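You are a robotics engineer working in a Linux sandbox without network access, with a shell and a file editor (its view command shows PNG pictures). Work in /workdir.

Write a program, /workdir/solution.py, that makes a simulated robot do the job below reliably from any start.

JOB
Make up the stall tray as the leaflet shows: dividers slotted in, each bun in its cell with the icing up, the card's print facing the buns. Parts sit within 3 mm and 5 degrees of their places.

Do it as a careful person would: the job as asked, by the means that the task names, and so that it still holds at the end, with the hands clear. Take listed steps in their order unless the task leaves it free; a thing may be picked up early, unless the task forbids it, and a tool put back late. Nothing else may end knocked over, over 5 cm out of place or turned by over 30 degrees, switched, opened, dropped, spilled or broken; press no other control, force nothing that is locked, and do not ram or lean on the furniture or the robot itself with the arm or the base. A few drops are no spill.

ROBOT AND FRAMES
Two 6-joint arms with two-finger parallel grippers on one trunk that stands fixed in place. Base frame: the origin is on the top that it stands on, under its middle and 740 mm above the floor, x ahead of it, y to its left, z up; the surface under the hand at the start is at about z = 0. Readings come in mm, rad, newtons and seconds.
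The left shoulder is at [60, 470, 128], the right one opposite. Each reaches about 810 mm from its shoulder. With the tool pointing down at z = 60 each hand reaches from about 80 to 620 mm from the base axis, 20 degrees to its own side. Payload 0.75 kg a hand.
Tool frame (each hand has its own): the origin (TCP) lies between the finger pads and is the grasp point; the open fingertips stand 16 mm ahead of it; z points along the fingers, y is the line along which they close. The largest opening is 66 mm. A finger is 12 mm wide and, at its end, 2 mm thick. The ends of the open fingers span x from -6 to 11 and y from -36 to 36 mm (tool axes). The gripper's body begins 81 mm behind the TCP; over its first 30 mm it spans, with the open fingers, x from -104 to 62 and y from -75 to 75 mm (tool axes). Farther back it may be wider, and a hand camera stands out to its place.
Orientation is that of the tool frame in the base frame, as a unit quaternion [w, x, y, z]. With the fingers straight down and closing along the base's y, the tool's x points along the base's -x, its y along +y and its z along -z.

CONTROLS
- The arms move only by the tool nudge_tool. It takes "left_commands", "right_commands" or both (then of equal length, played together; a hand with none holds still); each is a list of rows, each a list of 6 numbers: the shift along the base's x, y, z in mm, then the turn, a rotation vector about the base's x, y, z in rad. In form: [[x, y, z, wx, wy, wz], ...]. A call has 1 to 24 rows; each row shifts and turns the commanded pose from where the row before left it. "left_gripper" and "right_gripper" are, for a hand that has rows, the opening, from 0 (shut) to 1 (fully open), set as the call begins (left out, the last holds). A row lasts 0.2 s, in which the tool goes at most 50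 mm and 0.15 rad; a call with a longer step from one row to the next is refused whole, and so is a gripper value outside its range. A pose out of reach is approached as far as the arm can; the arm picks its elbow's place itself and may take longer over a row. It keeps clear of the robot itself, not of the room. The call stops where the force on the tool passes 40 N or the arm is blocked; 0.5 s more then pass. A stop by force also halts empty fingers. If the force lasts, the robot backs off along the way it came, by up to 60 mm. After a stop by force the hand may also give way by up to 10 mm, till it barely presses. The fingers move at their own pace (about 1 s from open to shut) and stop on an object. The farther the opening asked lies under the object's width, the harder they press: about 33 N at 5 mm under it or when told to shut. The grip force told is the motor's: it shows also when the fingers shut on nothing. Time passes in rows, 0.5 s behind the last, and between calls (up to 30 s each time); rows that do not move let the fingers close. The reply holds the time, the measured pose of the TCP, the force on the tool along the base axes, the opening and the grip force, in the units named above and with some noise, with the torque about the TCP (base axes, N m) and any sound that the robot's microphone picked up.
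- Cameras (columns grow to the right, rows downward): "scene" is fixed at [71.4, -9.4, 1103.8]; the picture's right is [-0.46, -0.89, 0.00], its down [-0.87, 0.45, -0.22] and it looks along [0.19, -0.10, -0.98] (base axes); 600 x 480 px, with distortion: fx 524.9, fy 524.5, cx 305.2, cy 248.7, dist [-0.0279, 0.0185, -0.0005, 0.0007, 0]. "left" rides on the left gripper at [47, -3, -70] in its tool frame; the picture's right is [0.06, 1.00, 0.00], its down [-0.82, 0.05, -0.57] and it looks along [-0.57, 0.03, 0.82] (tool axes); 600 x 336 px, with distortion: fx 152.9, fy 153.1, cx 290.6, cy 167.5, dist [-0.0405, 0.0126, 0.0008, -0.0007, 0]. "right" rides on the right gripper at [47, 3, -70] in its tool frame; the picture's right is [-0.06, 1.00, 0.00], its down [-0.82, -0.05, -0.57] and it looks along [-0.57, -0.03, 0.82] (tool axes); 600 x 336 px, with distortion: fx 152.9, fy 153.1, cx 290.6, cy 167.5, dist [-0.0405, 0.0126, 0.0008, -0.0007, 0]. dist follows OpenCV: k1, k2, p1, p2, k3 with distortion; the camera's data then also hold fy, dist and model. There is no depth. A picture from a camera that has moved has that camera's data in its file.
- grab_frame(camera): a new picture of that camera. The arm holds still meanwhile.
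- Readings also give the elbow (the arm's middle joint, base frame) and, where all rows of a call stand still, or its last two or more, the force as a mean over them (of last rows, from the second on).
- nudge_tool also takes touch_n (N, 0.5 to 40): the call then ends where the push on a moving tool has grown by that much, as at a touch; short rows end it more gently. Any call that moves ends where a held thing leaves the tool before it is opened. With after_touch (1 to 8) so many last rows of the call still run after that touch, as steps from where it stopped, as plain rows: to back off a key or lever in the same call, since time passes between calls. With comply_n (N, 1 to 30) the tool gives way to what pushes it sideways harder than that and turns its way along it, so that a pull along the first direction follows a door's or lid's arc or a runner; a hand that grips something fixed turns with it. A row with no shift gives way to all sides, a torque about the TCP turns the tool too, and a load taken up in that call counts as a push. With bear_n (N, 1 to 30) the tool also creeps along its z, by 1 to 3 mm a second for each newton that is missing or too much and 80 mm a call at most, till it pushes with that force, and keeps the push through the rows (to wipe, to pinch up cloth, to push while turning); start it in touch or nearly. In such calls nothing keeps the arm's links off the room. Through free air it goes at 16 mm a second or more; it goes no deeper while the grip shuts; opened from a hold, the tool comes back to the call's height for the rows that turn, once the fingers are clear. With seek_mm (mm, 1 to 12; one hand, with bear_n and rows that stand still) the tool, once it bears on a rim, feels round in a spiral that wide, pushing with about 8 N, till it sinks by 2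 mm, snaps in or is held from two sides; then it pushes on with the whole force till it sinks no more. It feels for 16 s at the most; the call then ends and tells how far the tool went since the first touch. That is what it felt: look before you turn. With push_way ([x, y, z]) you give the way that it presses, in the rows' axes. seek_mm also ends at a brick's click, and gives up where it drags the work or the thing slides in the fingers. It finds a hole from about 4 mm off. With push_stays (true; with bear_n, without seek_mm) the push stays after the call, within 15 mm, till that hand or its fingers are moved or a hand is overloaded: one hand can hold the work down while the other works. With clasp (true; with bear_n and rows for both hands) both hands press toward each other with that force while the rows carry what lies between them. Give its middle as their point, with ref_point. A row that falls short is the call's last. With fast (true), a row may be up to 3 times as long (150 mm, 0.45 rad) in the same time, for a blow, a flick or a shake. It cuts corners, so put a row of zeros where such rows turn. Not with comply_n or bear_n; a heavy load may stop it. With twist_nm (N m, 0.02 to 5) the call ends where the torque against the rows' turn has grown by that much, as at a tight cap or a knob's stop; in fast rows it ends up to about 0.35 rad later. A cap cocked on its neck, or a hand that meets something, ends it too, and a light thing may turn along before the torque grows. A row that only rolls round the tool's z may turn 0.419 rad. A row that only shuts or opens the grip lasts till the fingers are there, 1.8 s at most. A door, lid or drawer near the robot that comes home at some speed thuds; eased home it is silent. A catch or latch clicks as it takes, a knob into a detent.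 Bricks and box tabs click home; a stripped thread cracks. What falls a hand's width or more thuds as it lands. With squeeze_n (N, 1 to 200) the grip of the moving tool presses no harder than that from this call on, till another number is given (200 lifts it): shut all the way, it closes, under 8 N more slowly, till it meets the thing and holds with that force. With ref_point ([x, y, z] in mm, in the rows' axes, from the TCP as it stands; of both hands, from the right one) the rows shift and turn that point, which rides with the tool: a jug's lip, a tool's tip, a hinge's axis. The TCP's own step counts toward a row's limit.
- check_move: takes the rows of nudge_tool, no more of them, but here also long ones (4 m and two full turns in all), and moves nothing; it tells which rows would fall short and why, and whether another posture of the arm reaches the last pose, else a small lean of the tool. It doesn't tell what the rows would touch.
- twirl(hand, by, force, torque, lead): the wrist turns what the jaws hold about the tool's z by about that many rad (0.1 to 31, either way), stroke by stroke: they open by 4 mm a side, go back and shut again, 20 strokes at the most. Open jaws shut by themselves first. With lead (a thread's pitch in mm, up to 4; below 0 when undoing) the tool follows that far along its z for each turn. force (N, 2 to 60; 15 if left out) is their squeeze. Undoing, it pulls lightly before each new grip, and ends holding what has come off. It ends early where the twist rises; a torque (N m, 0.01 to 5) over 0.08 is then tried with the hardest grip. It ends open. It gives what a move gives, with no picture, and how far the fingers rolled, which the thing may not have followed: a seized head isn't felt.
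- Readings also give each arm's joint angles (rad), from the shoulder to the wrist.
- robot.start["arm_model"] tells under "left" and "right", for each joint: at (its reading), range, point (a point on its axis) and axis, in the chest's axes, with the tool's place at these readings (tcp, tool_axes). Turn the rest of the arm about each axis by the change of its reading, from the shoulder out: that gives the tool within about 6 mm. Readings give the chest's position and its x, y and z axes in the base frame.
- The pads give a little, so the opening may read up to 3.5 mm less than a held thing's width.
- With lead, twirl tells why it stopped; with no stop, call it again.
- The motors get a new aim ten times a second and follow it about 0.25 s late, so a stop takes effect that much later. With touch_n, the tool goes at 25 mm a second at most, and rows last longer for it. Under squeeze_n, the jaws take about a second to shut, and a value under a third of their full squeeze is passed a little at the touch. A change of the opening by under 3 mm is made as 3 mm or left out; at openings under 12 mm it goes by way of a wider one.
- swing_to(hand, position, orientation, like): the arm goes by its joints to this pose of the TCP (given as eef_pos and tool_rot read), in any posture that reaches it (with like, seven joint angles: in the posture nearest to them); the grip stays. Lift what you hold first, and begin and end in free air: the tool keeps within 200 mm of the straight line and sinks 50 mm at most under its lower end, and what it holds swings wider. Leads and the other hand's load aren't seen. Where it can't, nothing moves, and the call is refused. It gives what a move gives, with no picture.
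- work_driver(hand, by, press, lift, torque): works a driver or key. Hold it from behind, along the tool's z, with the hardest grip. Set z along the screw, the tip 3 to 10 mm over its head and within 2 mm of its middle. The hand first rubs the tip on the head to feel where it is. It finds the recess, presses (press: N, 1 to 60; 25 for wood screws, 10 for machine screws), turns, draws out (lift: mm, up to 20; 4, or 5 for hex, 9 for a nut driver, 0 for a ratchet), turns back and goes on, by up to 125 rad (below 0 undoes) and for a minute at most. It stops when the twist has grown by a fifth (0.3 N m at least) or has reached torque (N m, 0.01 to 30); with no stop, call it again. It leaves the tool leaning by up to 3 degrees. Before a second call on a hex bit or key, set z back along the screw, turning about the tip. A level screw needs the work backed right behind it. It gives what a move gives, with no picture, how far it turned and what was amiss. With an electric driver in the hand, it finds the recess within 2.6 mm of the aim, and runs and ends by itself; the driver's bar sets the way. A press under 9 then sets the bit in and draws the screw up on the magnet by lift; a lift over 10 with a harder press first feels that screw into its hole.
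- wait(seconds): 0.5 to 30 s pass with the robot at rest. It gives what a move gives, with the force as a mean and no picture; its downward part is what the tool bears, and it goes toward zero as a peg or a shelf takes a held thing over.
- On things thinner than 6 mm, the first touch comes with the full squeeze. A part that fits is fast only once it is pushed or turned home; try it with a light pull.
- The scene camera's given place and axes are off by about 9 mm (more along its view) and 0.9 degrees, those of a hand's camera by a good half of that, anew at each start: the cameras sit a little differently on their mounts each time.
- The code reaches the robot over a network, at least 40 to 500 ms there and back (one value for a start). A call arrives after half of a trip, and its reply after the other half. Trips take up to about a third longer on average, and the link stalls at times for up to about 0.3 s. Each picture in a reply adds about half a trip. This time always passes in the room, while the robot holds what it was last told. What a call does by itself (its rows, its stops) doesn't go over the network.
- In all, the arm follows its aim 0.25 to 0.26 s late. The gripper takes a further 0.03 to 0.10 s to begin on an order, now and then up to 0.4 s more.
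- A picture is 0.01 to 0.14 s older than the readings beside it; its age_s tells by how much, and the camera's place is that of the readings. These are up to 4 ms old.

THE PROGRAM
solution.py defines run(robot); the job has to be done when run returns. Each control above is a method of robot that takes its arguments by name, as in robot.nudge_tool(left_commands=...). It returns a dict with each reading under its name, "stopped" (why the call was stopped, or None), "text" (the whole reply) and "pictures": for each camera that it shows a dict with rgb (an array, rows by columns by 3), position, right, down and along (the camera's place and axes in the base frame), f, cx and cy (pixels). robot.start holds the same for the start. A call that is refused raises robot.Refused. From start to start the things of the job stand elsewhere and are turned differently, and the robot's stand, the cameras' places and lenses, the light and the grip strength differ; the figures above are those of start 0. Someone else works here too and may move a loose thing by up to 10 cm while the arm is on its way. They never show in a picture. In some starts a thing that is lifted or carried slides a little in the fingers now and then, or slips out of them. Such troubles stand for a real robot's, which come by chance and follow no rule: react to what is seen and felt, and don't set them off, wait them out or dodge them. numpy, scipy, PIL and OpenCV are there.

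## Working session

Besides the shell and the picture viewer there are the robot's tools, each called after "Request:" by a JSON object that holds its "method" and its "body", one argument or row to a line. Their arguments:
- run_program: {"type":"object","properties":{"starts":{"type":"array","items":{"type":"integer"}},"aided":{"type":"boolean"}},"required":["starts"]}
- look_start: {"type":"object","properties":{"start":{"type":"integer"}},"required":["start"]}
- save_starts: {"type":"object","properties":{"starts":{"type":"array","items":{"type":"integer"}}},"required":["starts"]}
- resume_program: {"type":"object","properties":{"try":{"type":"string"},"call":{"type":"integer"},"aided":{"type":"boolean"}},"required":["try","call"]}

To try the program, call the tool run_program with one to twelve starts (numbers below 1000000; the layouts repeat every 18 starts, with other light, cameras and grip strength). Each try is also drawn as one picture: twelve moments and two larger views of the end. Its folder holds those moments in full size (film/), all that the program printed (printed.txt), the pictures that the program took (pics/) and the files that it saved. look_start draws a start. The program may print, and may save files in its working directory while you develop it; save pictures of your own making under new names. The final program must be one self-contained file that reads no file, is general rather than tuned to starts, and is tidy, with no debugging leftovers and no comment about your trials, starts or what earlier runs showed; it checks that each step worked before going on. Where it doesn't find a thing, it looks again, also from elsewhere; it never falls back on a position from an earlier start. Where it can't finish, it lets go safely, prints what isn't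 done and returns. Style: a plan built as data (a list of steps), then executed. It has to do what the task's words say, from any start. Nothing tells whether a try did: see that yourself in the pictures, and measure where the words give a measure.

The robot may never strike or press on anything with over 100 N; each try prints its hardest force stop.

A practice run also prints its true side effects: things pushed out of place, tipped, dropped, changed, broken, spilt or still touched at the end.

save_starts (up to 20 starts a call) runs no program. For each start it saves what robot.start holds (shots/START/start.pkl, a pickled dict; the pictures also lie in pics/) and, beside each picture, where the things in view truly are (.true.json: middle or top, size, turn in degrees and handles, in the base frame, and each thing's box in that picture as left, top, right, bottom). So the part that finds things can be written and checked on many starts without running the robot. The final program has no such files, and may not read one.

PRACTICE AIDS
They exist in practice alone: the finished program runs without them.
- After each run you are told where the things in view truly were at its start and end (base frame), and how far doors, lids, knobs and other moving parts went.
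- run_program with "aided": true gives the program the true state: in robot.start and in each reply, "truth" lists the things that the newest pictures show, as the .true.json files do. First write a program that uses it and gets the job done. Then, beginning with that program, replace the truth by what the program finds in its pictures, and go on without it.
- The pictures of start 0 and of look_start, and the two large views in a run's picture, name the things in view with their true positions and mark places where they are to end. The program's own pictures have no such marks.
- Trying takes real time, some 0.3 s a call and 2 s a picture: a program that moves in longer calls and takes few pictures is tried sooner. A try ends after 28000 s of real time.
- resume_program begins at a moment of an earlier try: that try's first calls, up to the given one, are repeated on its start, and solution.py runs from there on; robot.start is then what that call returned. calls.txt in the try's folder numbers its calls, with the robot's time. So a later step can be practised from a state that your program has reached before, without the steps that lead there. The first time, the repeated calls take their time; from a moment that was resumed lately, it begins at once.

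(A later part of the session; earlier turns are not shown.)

```bash
cd /workdir && cat src/a_geom.py src/b_shapes.py
```

```text
import itertools

import cv2
import numpy as np
from scipy import ndimage, spatial
from scipy.sparse import csgraph

# ---------------------------------------------------------------- geometry (mm, rad)

EX, EY, EZ = np.eye(3)
DEG = np.pi / 180


def rot(w):
    return cv2.Rodrigues(np.asarray(w, float))[0]


def rotvec(R):
    s = np.array([R[2, 1] - R[1, 2], R[0, 2] - R[2, 0], R[1, 0] - R[0, 1]]) / 2
    c, n = (np.trace(R) - 1) / 2, np.linalg.norm(s)
    if c < -0.99:
        return cv2.Rodrigues(np.ascontiguousarray(R))[0].ravel()
    return s * (np.arctan2(n, c) / n if n > 1e-12 else 1.0)


def pose(p=(0, 0, 0), R=np.eye(3)):
    T = np.eye(4)
    T[:3, :3], T[:3, 3] = R, p
    return T


def flat(x, y, z=0.0, yaw=0.0):
    return pose((x, y, z), rot(EZ * yaw))


def twist(v):
    return pose(v[:3], rot(v[3:]))


def untwist(T):
    return np.r_[T[:3, 3], rotvec(T[:3, :3])]


def inv(T):
    return pose(-T[:3, :3].T @ T[:3, 3], T[:3, :3].T)


def apply(T, P):
    return np.asarray(P, float) @ T[:3, :3].T + T[:3, 3]


def gap(A, B):
    """Shift and turn, in the outer frame's axes, that take pose B to pose A."""
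    return np.r_[A[:3, 3] - B[:3, 3], rotvec(A[:3, :3] @ B[:3, :3].T)]


def moved(T, v):
    """Pose T shifted by v[:3] and turned about its own origin by v[3:], in the outer frame's axes."""
    return pose(T[:3, 3] + v[:3], rot(v[3:]) @ T[:3, :3] if len(v) > 3 else T[:3, :3])


def raised(T, height):
    return moved(T, height * EZ)


def yaw_of(T):
    return np.arctan2(T[1, 0], T[0, 0])


def unit(v):
    return v / np.maximum(np.linalg.norm(v, axis=-1, keepdims=True), 1e-9)


def quat_to_rot(q):
    q = unit(np.asarray(q, float))
    return rot(unit(q[1:]) * 2 * np.arctan2(np.linalg.norm(q[1:]), q[0]))


def adjoint(T):
    """Carries a small shift and turn from the frame that T places to the outer frame."""
    R = T[:3, :3]
    return np.block([[R, np.cross(T[:3, 3], R.T).T], [np.zeros((3, 3)), R]])


def spread(*sigmas):
    return np.diag(np.square(sigmas))


def first(option):
    return option[0]


def box_distance(P, lo, hi):
    """Signed distance of points from axis-parallel boxes."""
    d = np.maximum(lo - P, P - hi)
    return np.linalg.norm(np.maximum(d, 0), axis=-1) + np.minimum(d.max(-1), 0)


def box_points(box, pitch):
    """Points on the faces of a box (x0, x1, y0, y1, z0, z1)."""
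    box = np.reshape(box, (3, 2))
    ticks = [np.linspace(a, b, int(np.ceil((b - a) / pitch)) + 1) for a, b in box]
    P = np.stack(np.meshgrid(*ticks), -1).reshape(-1, 3)
    return P[((P == box[:, 0]) | (P == box[:, 1])).any(1)]


class Trouble(Exception):
    """A step did not work."""


# ---------------------------------------------------------------- shapes

TABLE_COLOUR, CRUST = np.array([[120.0, 125.0, 118.0], [130.0, 80.0, 15.0]])


def ramp(value, low, high):
    return np.clip((value - low) / (high - low), 0, 1)


def likeness(shade, colour, slack):
    """How well (0 to 1) log colours over the table's match a colour in brightness, red over green, green over blue."""
    off = (shade - np.log((colour + 4) / (TABLE_COLOUR + 4))) @ [[1 / 3, 1, 0], [1 / 3, -1, 1], [1 / 3, 0, -1]]
    return ramp(np.abs(off / slack).max(-1), 1.2, 0.8)


def cast_rays(bodies, origin, ways):
    """How far each ray runs till it meets one of the placed bodies, and the colour there."""
    nearest, colour = np.full(len(ways), np.inf), np.tile(TABLE_COLOUR, (len(ways), 1))
    for body, T in bodies:
        t, c = body.cast(apply(inv(T), origin), ways @ T[:3, :3])
        nearer = t < nearest
        nearest[nearer], colour[nearer] = t[nearer], c[nearer]
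    return nearest, colour


class Shape:
    """A body with edges: points on them, their directions, and the edge that each point is on."""

    SPACING, ASIDE, HIDES_ITSELF = 3, 1, True

    def set_edges(self, edges):
        length = np.linalg.norm(edges[:, 1] - edges[:, 0], axis=1)
        count = np.maximum(np.round(length), 2).astype(int)
        self.edges, self.edge_of = edges, np.repeat(np.arange(len(count)), count)
        share = np.concatenate([(np.arange(n) + 0.5) / n for n in count])
        a, b = edges[self.edge_of, 0], edges[self.edge_of, 1]
        self.points, self.ways = a + share[:, None] * (b - a), unit(b - a)
        self.to_end = np.minimum(share, 1 - share) * length[self.edge_of]

    def outline(self, view, T, others):
        """Visible edge points, the normals in the picture, the step in log colour across them, edge numbers.

        others are the placed bodies round about; with None for them, a step of any kind will do."""
        P = apply(T, self.points)
        uv = view.project(P)
        run = (view.project(P + 0.1 * self.ways @ T[:3, :3].T) - uv) * 10
        scale = np.linalg.norm(run, axis=1)
        seen = view.shows(P) & (self.to_end * scale > 1.2)
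        seen &= np.diff(np.floor(np.cumsum(scale * seen) / self.SPACING), prepend=-1) > 0
        i, bodies, eye = np.flatnonzero(seen), [(self, T), *(others or ())], np.zeros(3)
        i = i[cast_rays(bodies if self.HIDES_ITSELF else bodies[1:], eye, P[i])[0] > 1 - 0.05 / P[i, 2]]
        normal = unit(run[i]) @ [[0, 1], [-1, 0]]
        aside = np.c_[normal / view.focal, np.zeros(len(i))] * self.ASIDE
        before, behind = (cast_rays(bodies, eye, P[i] / P[i, 2:] + s * aside)[1] for s in (-1, 1))
        return self.points[i], normal, np.log(behind / before) * (others is not None), self.edge_of[i]

    def judge(self, profile, wanted):
        """The size of each step along colour profiles across the outline, and how like an edge it is (0 to 1)."""
        rise, level = profile[:, 5:-1] - profile[:, 1:-5], (profile[:, 5:-1] + profile[:, 1:-5]) / 2 + 12
        known = np.abs(wanted).max(1) > 0.05
        way = unit(np.where(known[:, None], wanted, 1.0))[:, None]
        size, relative = (rise * way).sum(-1), (rise / level * way).sum(-1)
        size[~known], relative[~known] = np.abs(size[~known]), 0.7 * np.abs(relative[~known])
        return size, ramp(relative, 0.08, 0.48)


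class Solid(Shape):
    """Blocks less cuts, each (x0, x1, y0, y1, z0, z1); colours of the faces toward -x, +x, -y, +y, -z, +z.

    The arms keep a berth from it besides their own."""

    def __init__(self, blocks, cuts, colours, berth=0.0):
        self.colours, self.berth = np.array(colours, float), berth
        blocks, cuts = np.reshape(blocks, (-1, 3, 2)), np.reshape(cuts, (-1, 3, 2))
        ticks = [np.unique(np.round(np.r_[blocks[:, k].ravel(), cuts[:, k].ravel()], 6)) for k in range(3)]
        mids = np.stack(np.meshgrid(*[(t[1:] + t[:-1]) / 2 for t in ticks], indexing="ij"), -1)[..., None, :]

        def inside(boxes):
            return ((mids > boxes[:, :, 0]) & (mids < boxes[:, :, 1])).all(-1).any(-1)

        full = inside(blocks) & ~inside(cuts)
        self.boxes = self._merge(full.copy(), ticks)
        self.bounds = np.array([self.boxes[:, 0].min(0), self.boxes[:, 1].max(0)])
        self.set_edges(self._edges(full, ticks))

    @staticmethod
    def _merge(left, ticks):
        boxes = []
        while left.any():
            lo = np.argwhere(left)[0]
            hi = lo + 1
            for k, grow in enumerate(np.eye(3, dtype=int)):
                while hi[k] < left.shape[k] and left[tuple(map(slice, lo, hi + grow))].all():
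                    hi[k] += 1
            left[tuple(map(slice, lo, hi))] = False
            boxes.append([[ticks[k][i[k]] for k in range(3)] for i in (lo, hi)])
        return np.array(boxes)

    @staticmethod
    def _edges(full, ticks):
        edges = []
        for k in range(3):
            a, b = (k + 1) % 3, (k + 2) % 3
            f = np.pad(full, 1).transpose(a, b, k).astype(int)
            code = f[:-1, :-1] + 2 * f[1:, :-1] + 4 * f[:-1, 1:] + 8 * f[1:, 1:]
            code[~np.isin(code, (1, 2, 4, 8, 7, 11, 13, 14))] = 0
            for i, j in np.argwhere(code.any(-1)):
                breaks = np.flatnonzero(np.diff(code[i, j]))
                for s, e in zip(breaks[:-1], breaks[1:]):
                    if code[i, j, e]:
                        ends = np.zeros((2, 3))
                        ends[:, a], ends[:, b], ends[:, k] = ticks[a][i], ticks[b][j], (ticks[k][s], ticks[k][e])
                        edges.append(ends)
        return np.array(edges)

    def cast(self, origin, ways):
        ways = np.where(np.abs(ways) < 1e-9, 1e-9, ways)
        t = (self.boxes[None] - origin) / ways[:, None, None, :]
        near, far = np.minimum(t[:, :, 0], t[:, :, 1]), np.maximum(t[:, :, 0], t[:, :, 1]).min(-1)
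        enter = near.max(-1)
        enter[(enter > far) | (enter < 0)] = np.inf
        rays, box = np.arange(len(ways)), enter.argmin(1)
        axis = near[rays, box].argmax(-1)
        return enter[rays, box], self.colours[2 * axis + (ways[rays, axis] < 0)]

    def distance(self, P):
        return box_distance(P[:, None], self.boxes[:, 0], self.boxes[:, 1]).min(1) - self.berth


class Plate(Solid):
    """A divider or the card. Its faces may be in the light or in the shade, so a step in hue alone also counts."""

    def judge(self, profile, wanted):
        hue = wanted - wanted.mean(1, keepdims=True)
        hue = np.where(np.linalg.norm(hue, axis=1, keepdims=True) > 0.3, hue, wanted)
        return np.maximum(super().judge(profile, wanted), super().judge(profile, hue))

    def surface(self):
        """Points on the faces and long edges, and the outward normals there, each as long as its area."""
        (_, half, height), x = self.bounds[1], np.arange(self.bounds[0, 0] + 2, self.bounds[1, 0], 4)
        section = [(s * half, z * height, s * height / 5, 0) for s in (1, -1) for z in np.arange(0.1, 1, 0.2)]
        section += [(s * half / 2, z * height, 0, (2 * z - 1) * half) for s in (1, -1) for z in (0, 1)]
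        rows = np.array([(along, y, z, 0, 4 * dy, 4 * dz) for along in x for y, z, dy, dz in section])
        return np.hsplit(rows[self.distance(rows[:, :3]) < 0.1], 2)


class Group(Shape):
    """Placed solids that move as one, with riders whose own edges are left out."""

    def __init__(self, parts, riders=()):
        self.parts = [*parts, *riders]
        self.set_edges(np.vstack([apply(T, solid.edges) for solid, T in parts]))

    def cast(self, origin, ways):
        return cast_rays(self.parts, origin, ways)


class Dome(Shape):
    """A bun, with its origin at its middle and the icing toward z; slack is how far the icing's tint may be off."""

    SPACING, ASIDE, HIDES_ITSELF = 2, 2, False
    RADIUS, HALF_HEIGHT, WAIST, POWERS = 27.8, 19.0, -4.0, (3.0, 2.6)

    def __init__(self, icing, light, stretch=(1, 1, 1)):
        self.icing, self.slack = np.array(icing, float), (light, 0.19, 0.27)
        self.bounds = np.outer([-1, 1], [self.RADIUS, self.RADIUS, self.HALF_HEIGHT])
        self.skin = self._skin(72, 41) * stretch
        self.faces = np.unique(spatial.ConvexHull(self._skin(20, 11) * stretch).equations.round(4), axis=0)

    def squeezed(self, opening):
        """The bun as it bulges between fingers that close along its y."""
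        across = min((opening + 1) / (2 * self.RADIUS), 1)
        return Dome(self.icing, self.slack[0], across ** np.array([-0.15, 1, -0.1]))

    def _skin(self, around, up):
        turn, rise = np.meshgrid(np.arange(around) * 2 * np.pi / around, np.linspace(-1.4, 1.4, up))
        power = np.where(rise < 0, *self.POWERS)
        scale = (np.cos(rise) ** power + np.abs(np.sin(rise)) ** power) ** (-1 / power)
        r, z = self.RADIUS * np.cos(rise) * scale, np.sin(rise) * scale
        z = self.WAIST + z * (self.HALF_HEIGHT - np.sign(z) * self.WAIST)
        return np.stack([r * np.cos(turn), r * np.sin(turn), z], -1).reshape(-1, 3)

    def outline(self, view, T, others):
        P = apply(T, self.skin)
        rim = cv2.convexHull((P[:, :2] / np.maximum(P[:, 2:], 1)).astype(np.float32), returnPoints=False).ravel()
        self.points = self.skin[rim]
        run = (np.roll(self.points, -1, axis=0) - np.roll(self.points, 1, axis=0)) / 2
        self.ways, self.to_end, self.edge_of = run, np.full(len(rim), 99), np.arange(len(rim)) * 6 // len(rim)
        return super().outline(view, T, others)

    def judge(self, profile, wanted):
        """The outline may be icing or crust anywhere, on an unknown ground any sharp step, but has no crust outside."""
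        if wanted.any():
            judge = super().judge
            size, strength = np.maximum(judge(profile, wanted), judge(profile, wanted + np.log(CRUST / self.icing)))
        else:
            rise, level = profile[:, 5:-1] - profile[:, 1:-5], (profile[:, 5:-1] + profile[:, 1:-5]) / 2 + 20
            broad = ndimage.uniform_filter1d(rise, 11, axis=1)
            size, sharp, broad = np.linalg.norm([rise, rise / level, broad / level], axis=-1)
            strength = ramp(sharp - 0.8 * broad, 0.04, 0.2)
        red, _, blue = profile[:, :-6].transpose(2, 0, 1)
        return size, strength * ramp((red - blue) / (red + blue + 8), 0.7, 0.55)

    def iced(self, view, T):
        """Whether the top of the bun has the tint of its icing rather than that of crust."""
        top = view.colours(view.project(apply(T, self.skin[self.skin[:, 2] > 16]))[None])[0]
        seen, icing, crust = np.diff(np.log(np.array([np.median(top, axis=0), self.icing, CRUST]) + 4))
        return np.linalg.norm(seen - icing) < np.linalg.norm(seen - crust)

    def cast(self, origin, ways):
        rate, height = ways @ self.faces[:, :3].T, self.faces[:, :3] @ origin + self.faces[:, 3]
        t = -height / np.where(np.abs(rate) < 1e-9, 1e-9, rate)
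        enter, leave = np.where(rate < 0, t, -1e9).max(1), np.where(rate < 0, 1e9, t).min(1)
        return np.where((enter > 0) & (enter < leave), enter, np.inf), np.tile(self.icing, (len(ways), 1))

    def distance(self, P):
        return (P @ self.faces[:, :3].T + self.faces[:, 3]).max(1)


class Fingers(Shape):
    """The gripper's fingers at an opening, in the tool frame, as its own camera sees them."""

    LINES = np.array([[[7.4, -0.2, 16.0], [0.5, -0.2, 16.0]], [[-4.1, 0.3, 10.8], [-27.4, 6.9, -50.9]],
                      [[16.4, 20.7, -28.5], [8.9, 3.2, 10.1]], [[6.4, 4.7, -29.0], [9.1, 6.2, -42.8]],
                      [[12.3, 6.5, -46.0], [17.9, 7.1, -52.2]], [[15.9, 7.5, -55.0], [4.3, 7.5, -55.0]]])
    HULLS = ([[8, 0, 16], [-2, 0, 16], [8, 2, 16], [-2, 2, 16], [17, 5.5, -39], [19, 26, -40], [-30, 7.5, -57]],
             [[x, y, z] for x, z in ((17, -38), (26, -47), (27.5, -53), (23, -59), (-25, -62)) for y in (7.5, 29)],
             [[x, y, z] for x, z in ((19, -58), (20, -80), (-22, -58), (-24, -80)) for y in (8, 30)])

    def __init__(self, opening):
        half = EY * opening / 2
        self.hulls = [(np.array(hull) + half) * [1, s, 1] for hull in self.HULLS for s in (1, -1)]
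        self.set_edges(np.vstack([self.LINES + half, ((self.LINES + half) * [1, -1, 1])[:, ::-1]]))

    def outline(self, view, T, others):
        P = apply(T, self.points)
        i = np.flatnonzero(view.shows(P))
        run = view.project(P[i] + 0.1 * self.ways[i] @ T[:3, :3].T) - view.project(P[i])
        return self.points[i], unit(run) @ [[0, 1], [-1, 0]], np.ones((len(i), 3)), self.edge_of[i]


# ---------------------------------------------------------------- the kit
# Tray frame: origin on the table under the middle of the cells, y toward the wall with the card's slot.
# A plate (divider or card) has its origin at the middle of its lower edge, x along it and z up.

DARK_WOOD = [(65, 40, 24)] * 5 + [(125, 85, 62)]
LIGHT_WOOD = [(105, 75, 35)] * 5 + [(200, 165, 105)]
PRINT, PAPER = (150, 125, 40), (200, 195, 180)
PITCH, FLOOR, RIM = 72.0, 6.0, 28.0

TRAY = Solid([(-153.5, 153.5, -81.3, 97.5, 0, RIM)],
             [(-141.6, 141.6, -69.6, 69.6, FLOOR, RIM), (-146.6, 146.6, -3.2, 3.2, FLOOR, RIM),
              (-41.4, 41.4, 81.35, 85.6, FLOOR, RIM)]
             + [(k * PITCH - 3.2, k * PITCH + 3.2, -74.6, 74.6, FLOOR, RIM) for k in (-1, 0, 1)], DARK_WOOD)
STAND = Solid([(-150, 150, -78, 78, 0, 6), (-120, -110, -78, 78, 0, 14), (-30, -20, -78, 78, 0, 14),
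               (105, 115, 42, 78, 0, 14), (60, 70, -38, -2, 0, 24), (110, 120, -38, -2, 0, 24)], [], DARK_WOOD)
LONG = Plate([(-146, 146, -2.5, 2.5, 0, 22)],
             [(k * PITCH - 3.1, k * PITCH + 3.1, -3, 3, 11, 22) for k in (-1, 0, 1)], LIGHT_WOOD)
SHORT = Plate([(-74, 74, -2.5, 2.5, 0, 22)], [(-3.1, 3.1, -3, 3, 0, 11)], LIGHT_WOOD)
CARD = Plate([(-40, 40, -1.5, 1.5, 0, 70)], [], [PAPER, PAPER, PRINT, (150, 148, 135), PAPER, (235, 232, 220)], 4)
BUNS = {"strawberry bun": Dome((222, 133, 156), 0.5), "vanilla bun": Dome((222, 217, 199), 0.3),
        "pandan bun": Dome((125, 168, 71), 0.6), "chocolate bun": Dome((65, 46, 39), 0.55)}
LEAFLET = Solid([(0, 1, -210, 210, 0, 297)], [], [(215, 212, 195)] * 6)
LEAFLET_LEAN = pose(8 * EZ, rot(EY * 30 * DEG))
BACK, FRONT = 1, -1


def cell(column, row):
    return flat((column - 1.5) * PITCH, row * PITCH / 2, FLOOR + Dome.HALF_HEIGHT)
```

```bash
cd /workdir && cat src/c_vision.py
```

```text
# ---------------------------------------------------------------- fitting shapes to pictures

WIDE = ((14, 6), (8, 3), (4, 1.5), (2.5, 0.7), (2, 0.45))
NEAR = ((6, 2.5), (3, 1.2), (2, 0.6), (2, 0.45))


class View:
    """A picture with its lens, the camera's pose as told, and a mask of what the robot does not hide."""

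    def __init__(self, camera, picture):
        self.camera, self.image = camera, picture["rgb"].astype(np.float32)
        self.focal = np.array([picture["f"], picture.get("fy", picture["f"])])
        self.centre = np.array([picture["cx"], picture["cy"]])
        self.dist = np.array(picture.get("dist", np.zeros(5)), float)
        U, _, V = np.linalg.svd(np.array([picture["right"], picture["down"], picture["along"]]).T)
        self.told = pose(picture["position"], U @ V)
        self.free = np.ones(self.image.shape[:2], np.uint8)

    def project(self, P):
        z = np.maximum(P[..., 2], 1e-3)
        x, y = np.clip(P[..., 0] / z, -2.6, 2.6), np.clip(P[..., 1] / z, -2.6, 2.6)
        k1, k2, p1, p2, k3 = self.dist
        r2 = x * x + y * y
        g = 1 + r2 * (k1 + r2 * (k2 + r2 * k3))
        return np.stack([x * g + 2 * p1 * x * y + p2 * (r2 + 2 * x * x),
                         y * g + 2 * p2 * x * y + p1 * (r2 + 2 * y * y)], -1) * self.focal + self.centre

    def rays(self, uv):
        return np.c_[cv2.undistortPoints(((uv - self.centre) / self.focal)[:, None], np.eye(3), self.dist)[:, 0],
                     np.ones(len(uv))]

    def covers(self, P):
        """Whether points, in the camera's frame, lie in the picture."""
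        uv = self.project(P)
        ahead = (P[..., 2] > 15) & (np.hypot(P[..., 0], P[..., 1]) < 1.9 * P[..., 2])
        return ahead & ((uv > 2.5) & (uv < np.array(self.free.shape[::-1]) - 3.5)).all(-1)

    def shows(self, P):
        """Whether such points lie in the part of the picture that the robot does not hide."""
        seen = self.covers(P)
        u, v = np.round(self.project(P[seen])).astype(int).T
        seen[seen] = self.free[v, u] > 0
        return seen

    def hide(self, P, margin):
        """Masks out the convex hull of points in the camera's frame."""
        P = P[P[:, 2] > 3]
        if len(P) > 2:
            hull = cv2.convexHull(np.round(self.project(P)).astype(np.int32))
            cv2.fillConvexPoly(self.free, hull, 0)
            cv2.polylines(self.free, [hull], True, 0, 2 * margin + 1)

    def colours(self, uv):
        uv = uv.astype(np.float32)
        return cv2.remap(self.image, uv[..., 0], uv[..., 1], cv2.INTER_LINEAR, borderMode=cv2.BORDER_REPLICATE)

    def steps(self, shape, uv, normal, wanted, reach):
        """Offsets along the normals, and how strongly the shape's edge shows there (0 to 1)."""
        s = np.arange(-reach - 2, reach + 2.1, 0.5)
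        line, along = uv[:, None] + s[:, None] * normal[:, None], (normal @ [[0, -1], [1, 0]])[:, None]
        size, strength = shape.judge(sum(self.colours(line + k * along) for k in (-1, 0, 1)) / 3, wanted)
        a, b, c = size[:, :-2], size[:, 1:-1], size[:, 2:]
        peak = (b > a) & (b >= c) & (b > 0)
        return s[4:-4] + 0.25 * (c - a) / np.maximum(2 * b - a - c, 1e-6) * peak, strength[:, 1:-1] * peak


class Fit:
    """The pose T of a shape in a camera's frame, drawn from a guess onto the edges in the picture.

    doubt is the covariance of the guess and info what the picture tells, both in the shape's own frame;
    score (0 to 1) is how much of the outline was found."""

    def __init__(self, view, shape, guess, doubt, others=(), stages=WIDE, start=None):
        self.T = guess if start is None else start
        prior = np.linalg.inv(doubt)
        for reach, sigma in stages:
            self.points, normal, wanted, edge = shape.outline(view, self.T, others)
            self.count, self.score, self.info = len(edge), 0.0, np.zeros((6, 6))
            if self.count < 8:
                self.found = np.zeros(self.count)
                return
            origin = view.project(apply(self.T, self.points))
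            offset, strength = view.steps(shape, origin, normal, wanted, reach)
            crowd = 1 + np.bincount(edge)[edge] / 15
            for _ in range(6):
                P = apply(self.T, self.points)
                uv = view.project(P)
                G = np.stack([((view.project(P + 0.01 * e) - uv) * normal).sum(1) for e in self.T[:3, :3].T], 1) * 100
                J = np.c_[G, np.cross(self.points, G)]
                miss = offset - ((uv - origin) * normal).sum(1)[:, None]
                likely = strength * np.exp(-0.5 * (miss / sigma) ** 2)
                total = likely.sum(1)
                self.found = total / (total + 0.15)
                weighted = J.T * (self.found / sigma ** 2 / crowd)
                self.info = weighted @ J
                pull = weighted @ ((likely * miss).sum(1) / (total + 1e-9)) - prior @ untwist(inv(guess) @ self.T)
                self.T = self.T @ twist(np.linalg.solve(self.info + prior, pull))
            plain = np.clip(np.abs(wanted).max(1) / 0.4, 0.15, 1)
            self.score = float(self.found @ plain / plain.sum())


def best_fit(view, shape, guess, doubt, others=(), good=0.72):
    """A fit from the guess and, if that is not good, from starts all over its doubt till a fair one comes again."""
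    loose = 4 * doubt + spread(3, 3, 3, 0.02, 0.02, 0.02)
    best, again = Fit(view, shape, guess, loose, others, NEAR), 0
    starts = np.random.default_rng(0).normal(size=(24, 6)) @ np.linalg.cholesky(doubt).T * 1.3
    for start in [np.zeros(6), *starts]:
        if best.score > good - 0.05 * again:
            break
        fit = Fit(view, shape, guess, loose, others, WIDE, guess @ twist(start))
        same = np.linalg.norm(gap(fit.T, best.T)[:3]) < 1.5
        if fit.score > best.score and fit.count > 0.5 * best.count:
            best, again = fit, again * same
        again += same
    return best


class Strip:
    """A plate between the fingers, which their camera sees edge on: a thin ridge of one tint, with steps at corners.

    rim is the plane, in the plate's frame, under which its ends are hidden in their slots."""

    STEP = 0.1 * DEG
    RAYS = np.arange(-850, 850) * STEP
    SEARCH = (((15, 12, 50 * DEG), (41, 19, 147), 4.5), ((1.5, 2, 1.2 * DEG), (31, 21, 25), 1.7))

    def __init__(self, view, shape, T, rim):
        def sample(aside):
            return np.log(view.colours(view.project(apply(T, P + aside[..., None] * EY))).mean(0) + 12)

        self.eye, self.rim, half = inv(T)[:3, 3] * [1, 0, 1], rim, shape.bounds[1, 1]
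        self.corners = np.array([a for a, b in shape.edges if abs(a[1] - b[1]) > 1]) * [1, 0, 1]
        self.open = shape.cast(self.eye, self.corners - self.eye)[0] > 0.995
        ways = np.c_[np.sin(self.RAYS), 0 * self.RAYS, -np.cos(self.RAYS)]
        depth = shape.cast(self.eye, ways)[0]
        hit = np.isfinite(depth)
        P = self.eye + ways * np.interp(self.RAYS, self.RAYS[hit], depth[hit])[:, None]
        seen, beside = view.covers(apply(T, P)), half + np.outer([2, 3], apply(T, P)[:, 2] / view.focal[0])
        colour = sample(np.outer([-0.4, 0, 0.4], half))
        ridge = np.min([np.linalg.norm(colour - sample(way * beside), axis=1) for way in (1, -1)], axis=0)
        tint = colour @ [[-1, 1], [2, -1], [-1, 0]]
        unlike = np.linalg.norm(tint - np.median(tint[hit & seen], axis=0), axis=1)
        odds = np.clip(2 * np.log(20 * ridge + 0.4) - 55 * unlike + 0.5, -3, 3) * seen
        before, after = (np.roll(ndimage.uniform_filter1d(ramp(odds, -3, 3), 11), shift) for shift in (11, -11))
        sharp, broad = (ndimage.gaussian_filter1d(colour, sigma, axis=0, order=1) for sigma in (2, 10))
        size = np.linalg.norm(sharp, axis=1) - np.linalg.norm(broad, axis=1)
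        steps = ramp(size, 0.008, 0.04) * (size == ndimage.maximum_filter1d(size, 7)) * seen
        self.marks = steps * [150 * after * (1.1 - before), 150 * before * (1.1 - after),
                              20 + 40 * np.minimum(before, after)]
        self.area, self.breaks = np.cumsum(odds) / 20, np.cumsum(12 * steps * ramp(size, 0.06, 0.16))

    def merit(self, moves, pad, blur):
        """The log odds of moves of the plate in its own plane: along x and z, and a turn about the pad."""
        begins, ends, inner = np.log1p(blur * ndimage.gaussian_filter1d(self.marks, blur))
        x, _, z = (self.corners - pad).T[:, :, None]
        cos, sin = np.cos(moves[:, 2]), np.sin(moves[:, 2])
        x, z = cos * x + sin * z + moves[:, 0] + pad[0], cos * z - sin * x + moves[:, 1] + pad[2]
        sunk = np.clip(-self.rim[0] * x - self.rim[2] * z - self.rim[3], 0, RIM - FLOOR) * (self.corners[:, 2:] == 0)
        angle = np.arctan2(x + sunk * sin - self.eye[0], self.eye[2] - z - sunk * cos)
        ray = np.clip(np.round((angle - self.RAYS[0]) / self.STEP).astype(int), 0, len(self.RAYS) - 1)
        others, each = ray[self.open], np.arange(len(moves))
        merit = (inner[others] * (others > ray.min(0) + 8) * (others < ray.max(0) - 8)).sum(0)
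        begins += ndimage.maximum_filter1d(self.breaks, 21) - self.area
        ends -= ndimage.minimum_filter1d(self.breaks, 21) - self.area
        for corner, odds in ((ray.argmin(0), begins), (ray.argmax(0), ends)):
            vague = ndimage.maximum_filter1d(odds, 25)
            merit += np.where(sunk[corner, each] > 2, vague[ray[corner, each]], odds[ray[corner, each]])
        return merit

    def slide(self, pad, guesses):
        """The likeliest move of the plate. Each guess is a move, its spread, and how rare it is (in log odds)."""
        best = np.array([0, -4.0, 0])
        for reach, counts, blur in self.SEARCH:
            ticks = map(np.linspace, np.negative(reach), reach, counts)
            moves = best + np.stack(np.meshgrid(*ticks), -1).reshape(-1, 3)
            prior = [-(((moves - middle) / sigma) ** 2).sum(1) / 2 - np.log(np.prod(sigma)) - rarity
                     for middle, sigma, rarity in guesses]
            best = moves[np.argmax(self.merit(moves, pad, blur) + np.max(prior, axis=0))]
        return best


class TopView:
    """A picture laid out on a level plane; shade is the log of its colours over the bare table's there."""

    STEP = 3.0
    XY = np.stack(np.meshgrid(np.arange(-60, 820, STEP), np.arange(-820, 900, STEP), indexing="ij"), -1)

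    def __init__(self, view, eye, z):
        x, y = self.XY.transpose(2, 0, 1)
        P = apply(inv(eye), np.stack([x, y, np.full_like(x, z)], -1))
        self.seen, colour = view.shows(P), np.log(view.colours(view.project(P)) + 4)
        bench = self.seen & (x > 0) & (x < 480) & (np.abs(y) < 620) & (np.ptp(colour, axis=-1) < 0.3)
        bench &= colour.min(-1) > 3.6
        x, y = np.clip(x, 0, 520) / 300 - 1, np.clip(y, -620, 620) / 500
        terms = np.stack([x ** 0, x, y, x * x, x * y, y * y], -1)
        A, b = np.vstack([terms[bench], np.eye(6)[:1]])[::-7], np.vstack([colour[bench], np.log(TABLE_COLOUR)])[::-7]
        left = b - np.median(b, axis=0)
        for scale in (0.3, 0.15, 0.1, 0.06):
            weighted = A.T / (1 + (left ** 2).sum(1) / (3 * scale ** 2)) ** 2
            table = np.linalg.solve(weighted @ A + np.diag([0, 3, 3, 6, 6, 6]), weighted @ b)
            left = b - A @ table
        self.shade, self.cast = colour - terms @ table, table[0]

    def peaks(self, marks, kernel, size, yaws, least, apart, most):
        """The poses at which a kernel, a function of x and y that reaches as far as size, meets the marks best."""
        n = int(size / self.STEP) + 1
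        offsets = np.stack(np.meshgrid(*[np.arange(-n, n + 1) * self.STEP] * 2, indexing="ij"), -1)
        evidence, maps = np.where(self.seen, marks - 0.4, 0).astype(np.float32), []
        for yaw in yaws:
            weights = kernel(*(offsets @ rot(EZ * yaw)[:2, :2]).transpose(2, 0, 1)).astype(np.float32)
            best = np.maximum(0.6 * weights, -0.4 * weights).sum()
            maps.append(cv2.filter2D(evidence, -1, weights / best, borderType=cv2.BORDER_CONSTANT))
        merit, turn, poses = np.max(maps, 0), np.argmax(maps, 0), []
        while len(poses) < most and merit.max() > least:
            i, j = np.unravel_index(merit.argmax(), merit.shape)
            poses.append(flat(*self.XY[i, j], 0, yaws[turn[i, j]]))
            cv2.circle(merit, (int(j), int(i)), int(apart / self.STEP), -1.0, -1)
        return poses

    def wood(self):
        r, g, b = self.shade.transpose(2, 0, 1)
        return ramp(r - g, 0.08, 0.23) * ramp(r - b, 0.12, 0.32) * (r < 0.7)

    def fixtures(self):
        """Poses of wooden rectangles of about the size of the tray and the stand."""
        def kernel(x, y):
            out = np.maximum(np.abs(x) - 152, np.abs(y) - 85)
            return np.select([out < -15, out < 0, out < 15], [0.5, 2.0, -2.0], 0)
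        return self.peaks(self.wood(), kernel, 195, np.arange(0, 180, 3) * DEG, 0.15, 100, 3)

    def leaflets(self):
        """Poses of the feet of the white boards, with x pointing behind them."""
        def kernel(x, y):
            behind = np.select([np.abs(y) < 210, np.abs(y) < 240], [1.0, -1.0], 0) * ((x > 0) & (x < 45))
            return behind - 2.0 * ((x > -20) & (x <= 0) & (np.abs(y) < 210))
        white = cv2.morphologyEx(ramp(self.shade[..., :2].min(-1), 0.08, 0.25), cv2.MORPH_CLOSE, np.ones((9, 9)))
        return self.peaks(white, kernel, 250, np.arange(-24, 25, 2) * DEG, 0.3, 380, 3)

    def buns(self, shape):
        """Poses of round patches of a bun's icing and crust."""
        def kernel(x, y):
            return np.select([np.hypot(x, y) < r for r in (21, 30, 39)], [1.0, 0.0, -0.35], 0)
        icing, crust = likeness(self.shade, shape.icing, shape.slack), likeness(self.shade, CRUST, (1.0, 0.25, 0.7))
        return self.peaks(icing + 0.5 * crust, kernel, 39, [0.0], 0.4, 45, 6)

    def bare(self):
        grey = (np.ptp(self.shade, axis=-1) < 0.14) & (self.shade.max(-1) < 0.22) & (self.shade.min(-1) > -0.6)
        return grey & self.seen


class Trace:
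    """Where a picture shows light wood (1) or something else (-1), leaving out (0) what its mask hides.

    ground are the placed bodies that may stand in front of a divider."""

    def __init__(self, view, eye, ground):
        self.view, self.eye = view, eye
        shade = np.log(cv2.GaussianBlur(view.image, (0, 0), 0.7) + 4) - TopView(view, eye, 0).cast
        red, yellow = -np.diff(shade).transpose(2, 0, 1)
        wood = ramp(yellow - 1.55 * red, -0.24, -0.12) * ramp(yellow, 0.1, 0.2) * (red > 0.08) * (yellow < 1.1)
        v, u = np.indices(wood.shape)[:, ::2, ::2]
        rays = view.rays(np.c_[u.ravel(), v.ravel()]) @ eye[:3, :3].T
        depth = np.minimum(cast_rays(ground, eye[:3, 3], rays)[0], eye[2, 3] / np.maximum(-rays[:, 2], 0.05))
        self.marks, self.depth = np.float32((2 * wood - 1) * view.free), np.float32(depth.reshape(u.shape))
        self.spots = (eye[:3, 3] + rays * depth[:, None])[self.marks[v, u].ravel() > 0.5]

    def match(self, poses, points, areas):
        """For each pose of a surface: its area as seen, weighted by the marks, and unweighted."""
        T = inv(self.eye) @ poses
        P, normals = points @ T[:, :3, :3].transpose(0, 2, 1) + T[:, None, :3, 3], areas @ T[:, :3, :3].transpose(0, 2, 1)
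        uv, size = np.float32(self.view.project(P)), np.maximum(-(normals * unit(P)).sum(-1), 0)
        shown = P[..., 2] < cv2.remap(self.depth, uv / 2, None, cv2.INTER_LINEAR) + 2
        return np.array([(size * shown * cv2.remap(self.marks, uv, None, cv2.INTER_LINEAR)).sum(1), size.sum(1)])


def follow_traces(traces, shape, near, dice):
    """The pose of a divider, not far from the point near, that best explains the traces; and its share in each."""
    def best(poses, count, skip):
        merit = sum(trace.match(poses, points[::skip], areas[::skip])[0] for trace in traces)
        return poses[np.argsort(-merit)[:count]]

    def scattered(count, *sigmas):
        moves, poses = dice.normal(size=(count, 6)) * sigmas, np.tile(np.eye(4), (count, 1, 1))
        poses[:, :3, :3], poses[:, :3, 3] = spatial.transform.Rotation.from_rotvec(moves[:, 3:]).as_matrix(), moves[:, :3]
        return poses

    def refined(T, sizes, skip):
        for size in sizes:
            steps = scattered(40, *size * np.array([10, 3, 3, 0.3, 0.05, 0.05]))
            T = best(T @ np.vstack([np.eye(4)[None], steps]), 1, skip)[0]
        return T

    middle = shape.bounds.mean(0)
    points, areas = shape.surface()
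    points = points - middle
    spots = np.vstack([near, *(trace.spots for trace in traces)])
    spots = dice.choice(spots[np.linalg.norm(spots - near, axis=1) < 280], 4000)
    seeds = np.array([flat(x, y, z + dice.uniform(3, 30), dice.uniform(0, np.pi)) for x, y, z in spots])
    seeds = best(seeds @ scattered(len(seeds), 20, 0, 0, 0, 0.15, 0) @ scattered(len(seeds), 0, 0, 0, 1.2, 0, 0), 12, 9)
    T = best(np.array([refined(T, np.geomspace(1.5, 0.3, 20), 5) for T in seeds]), 1, 1)[0]
    T = best(np.array([refined(T @ pose(R=rot(EX * turn)), np.geomspace(0.6, 0.08, 25), 1)
                       for turn in np.arange(4) * np.pi / 2]), 1, 1)
    return T[0] @ pose(-middle), [np.divide(*trace.match(T, points, areas))[0] for trace in traces]
```

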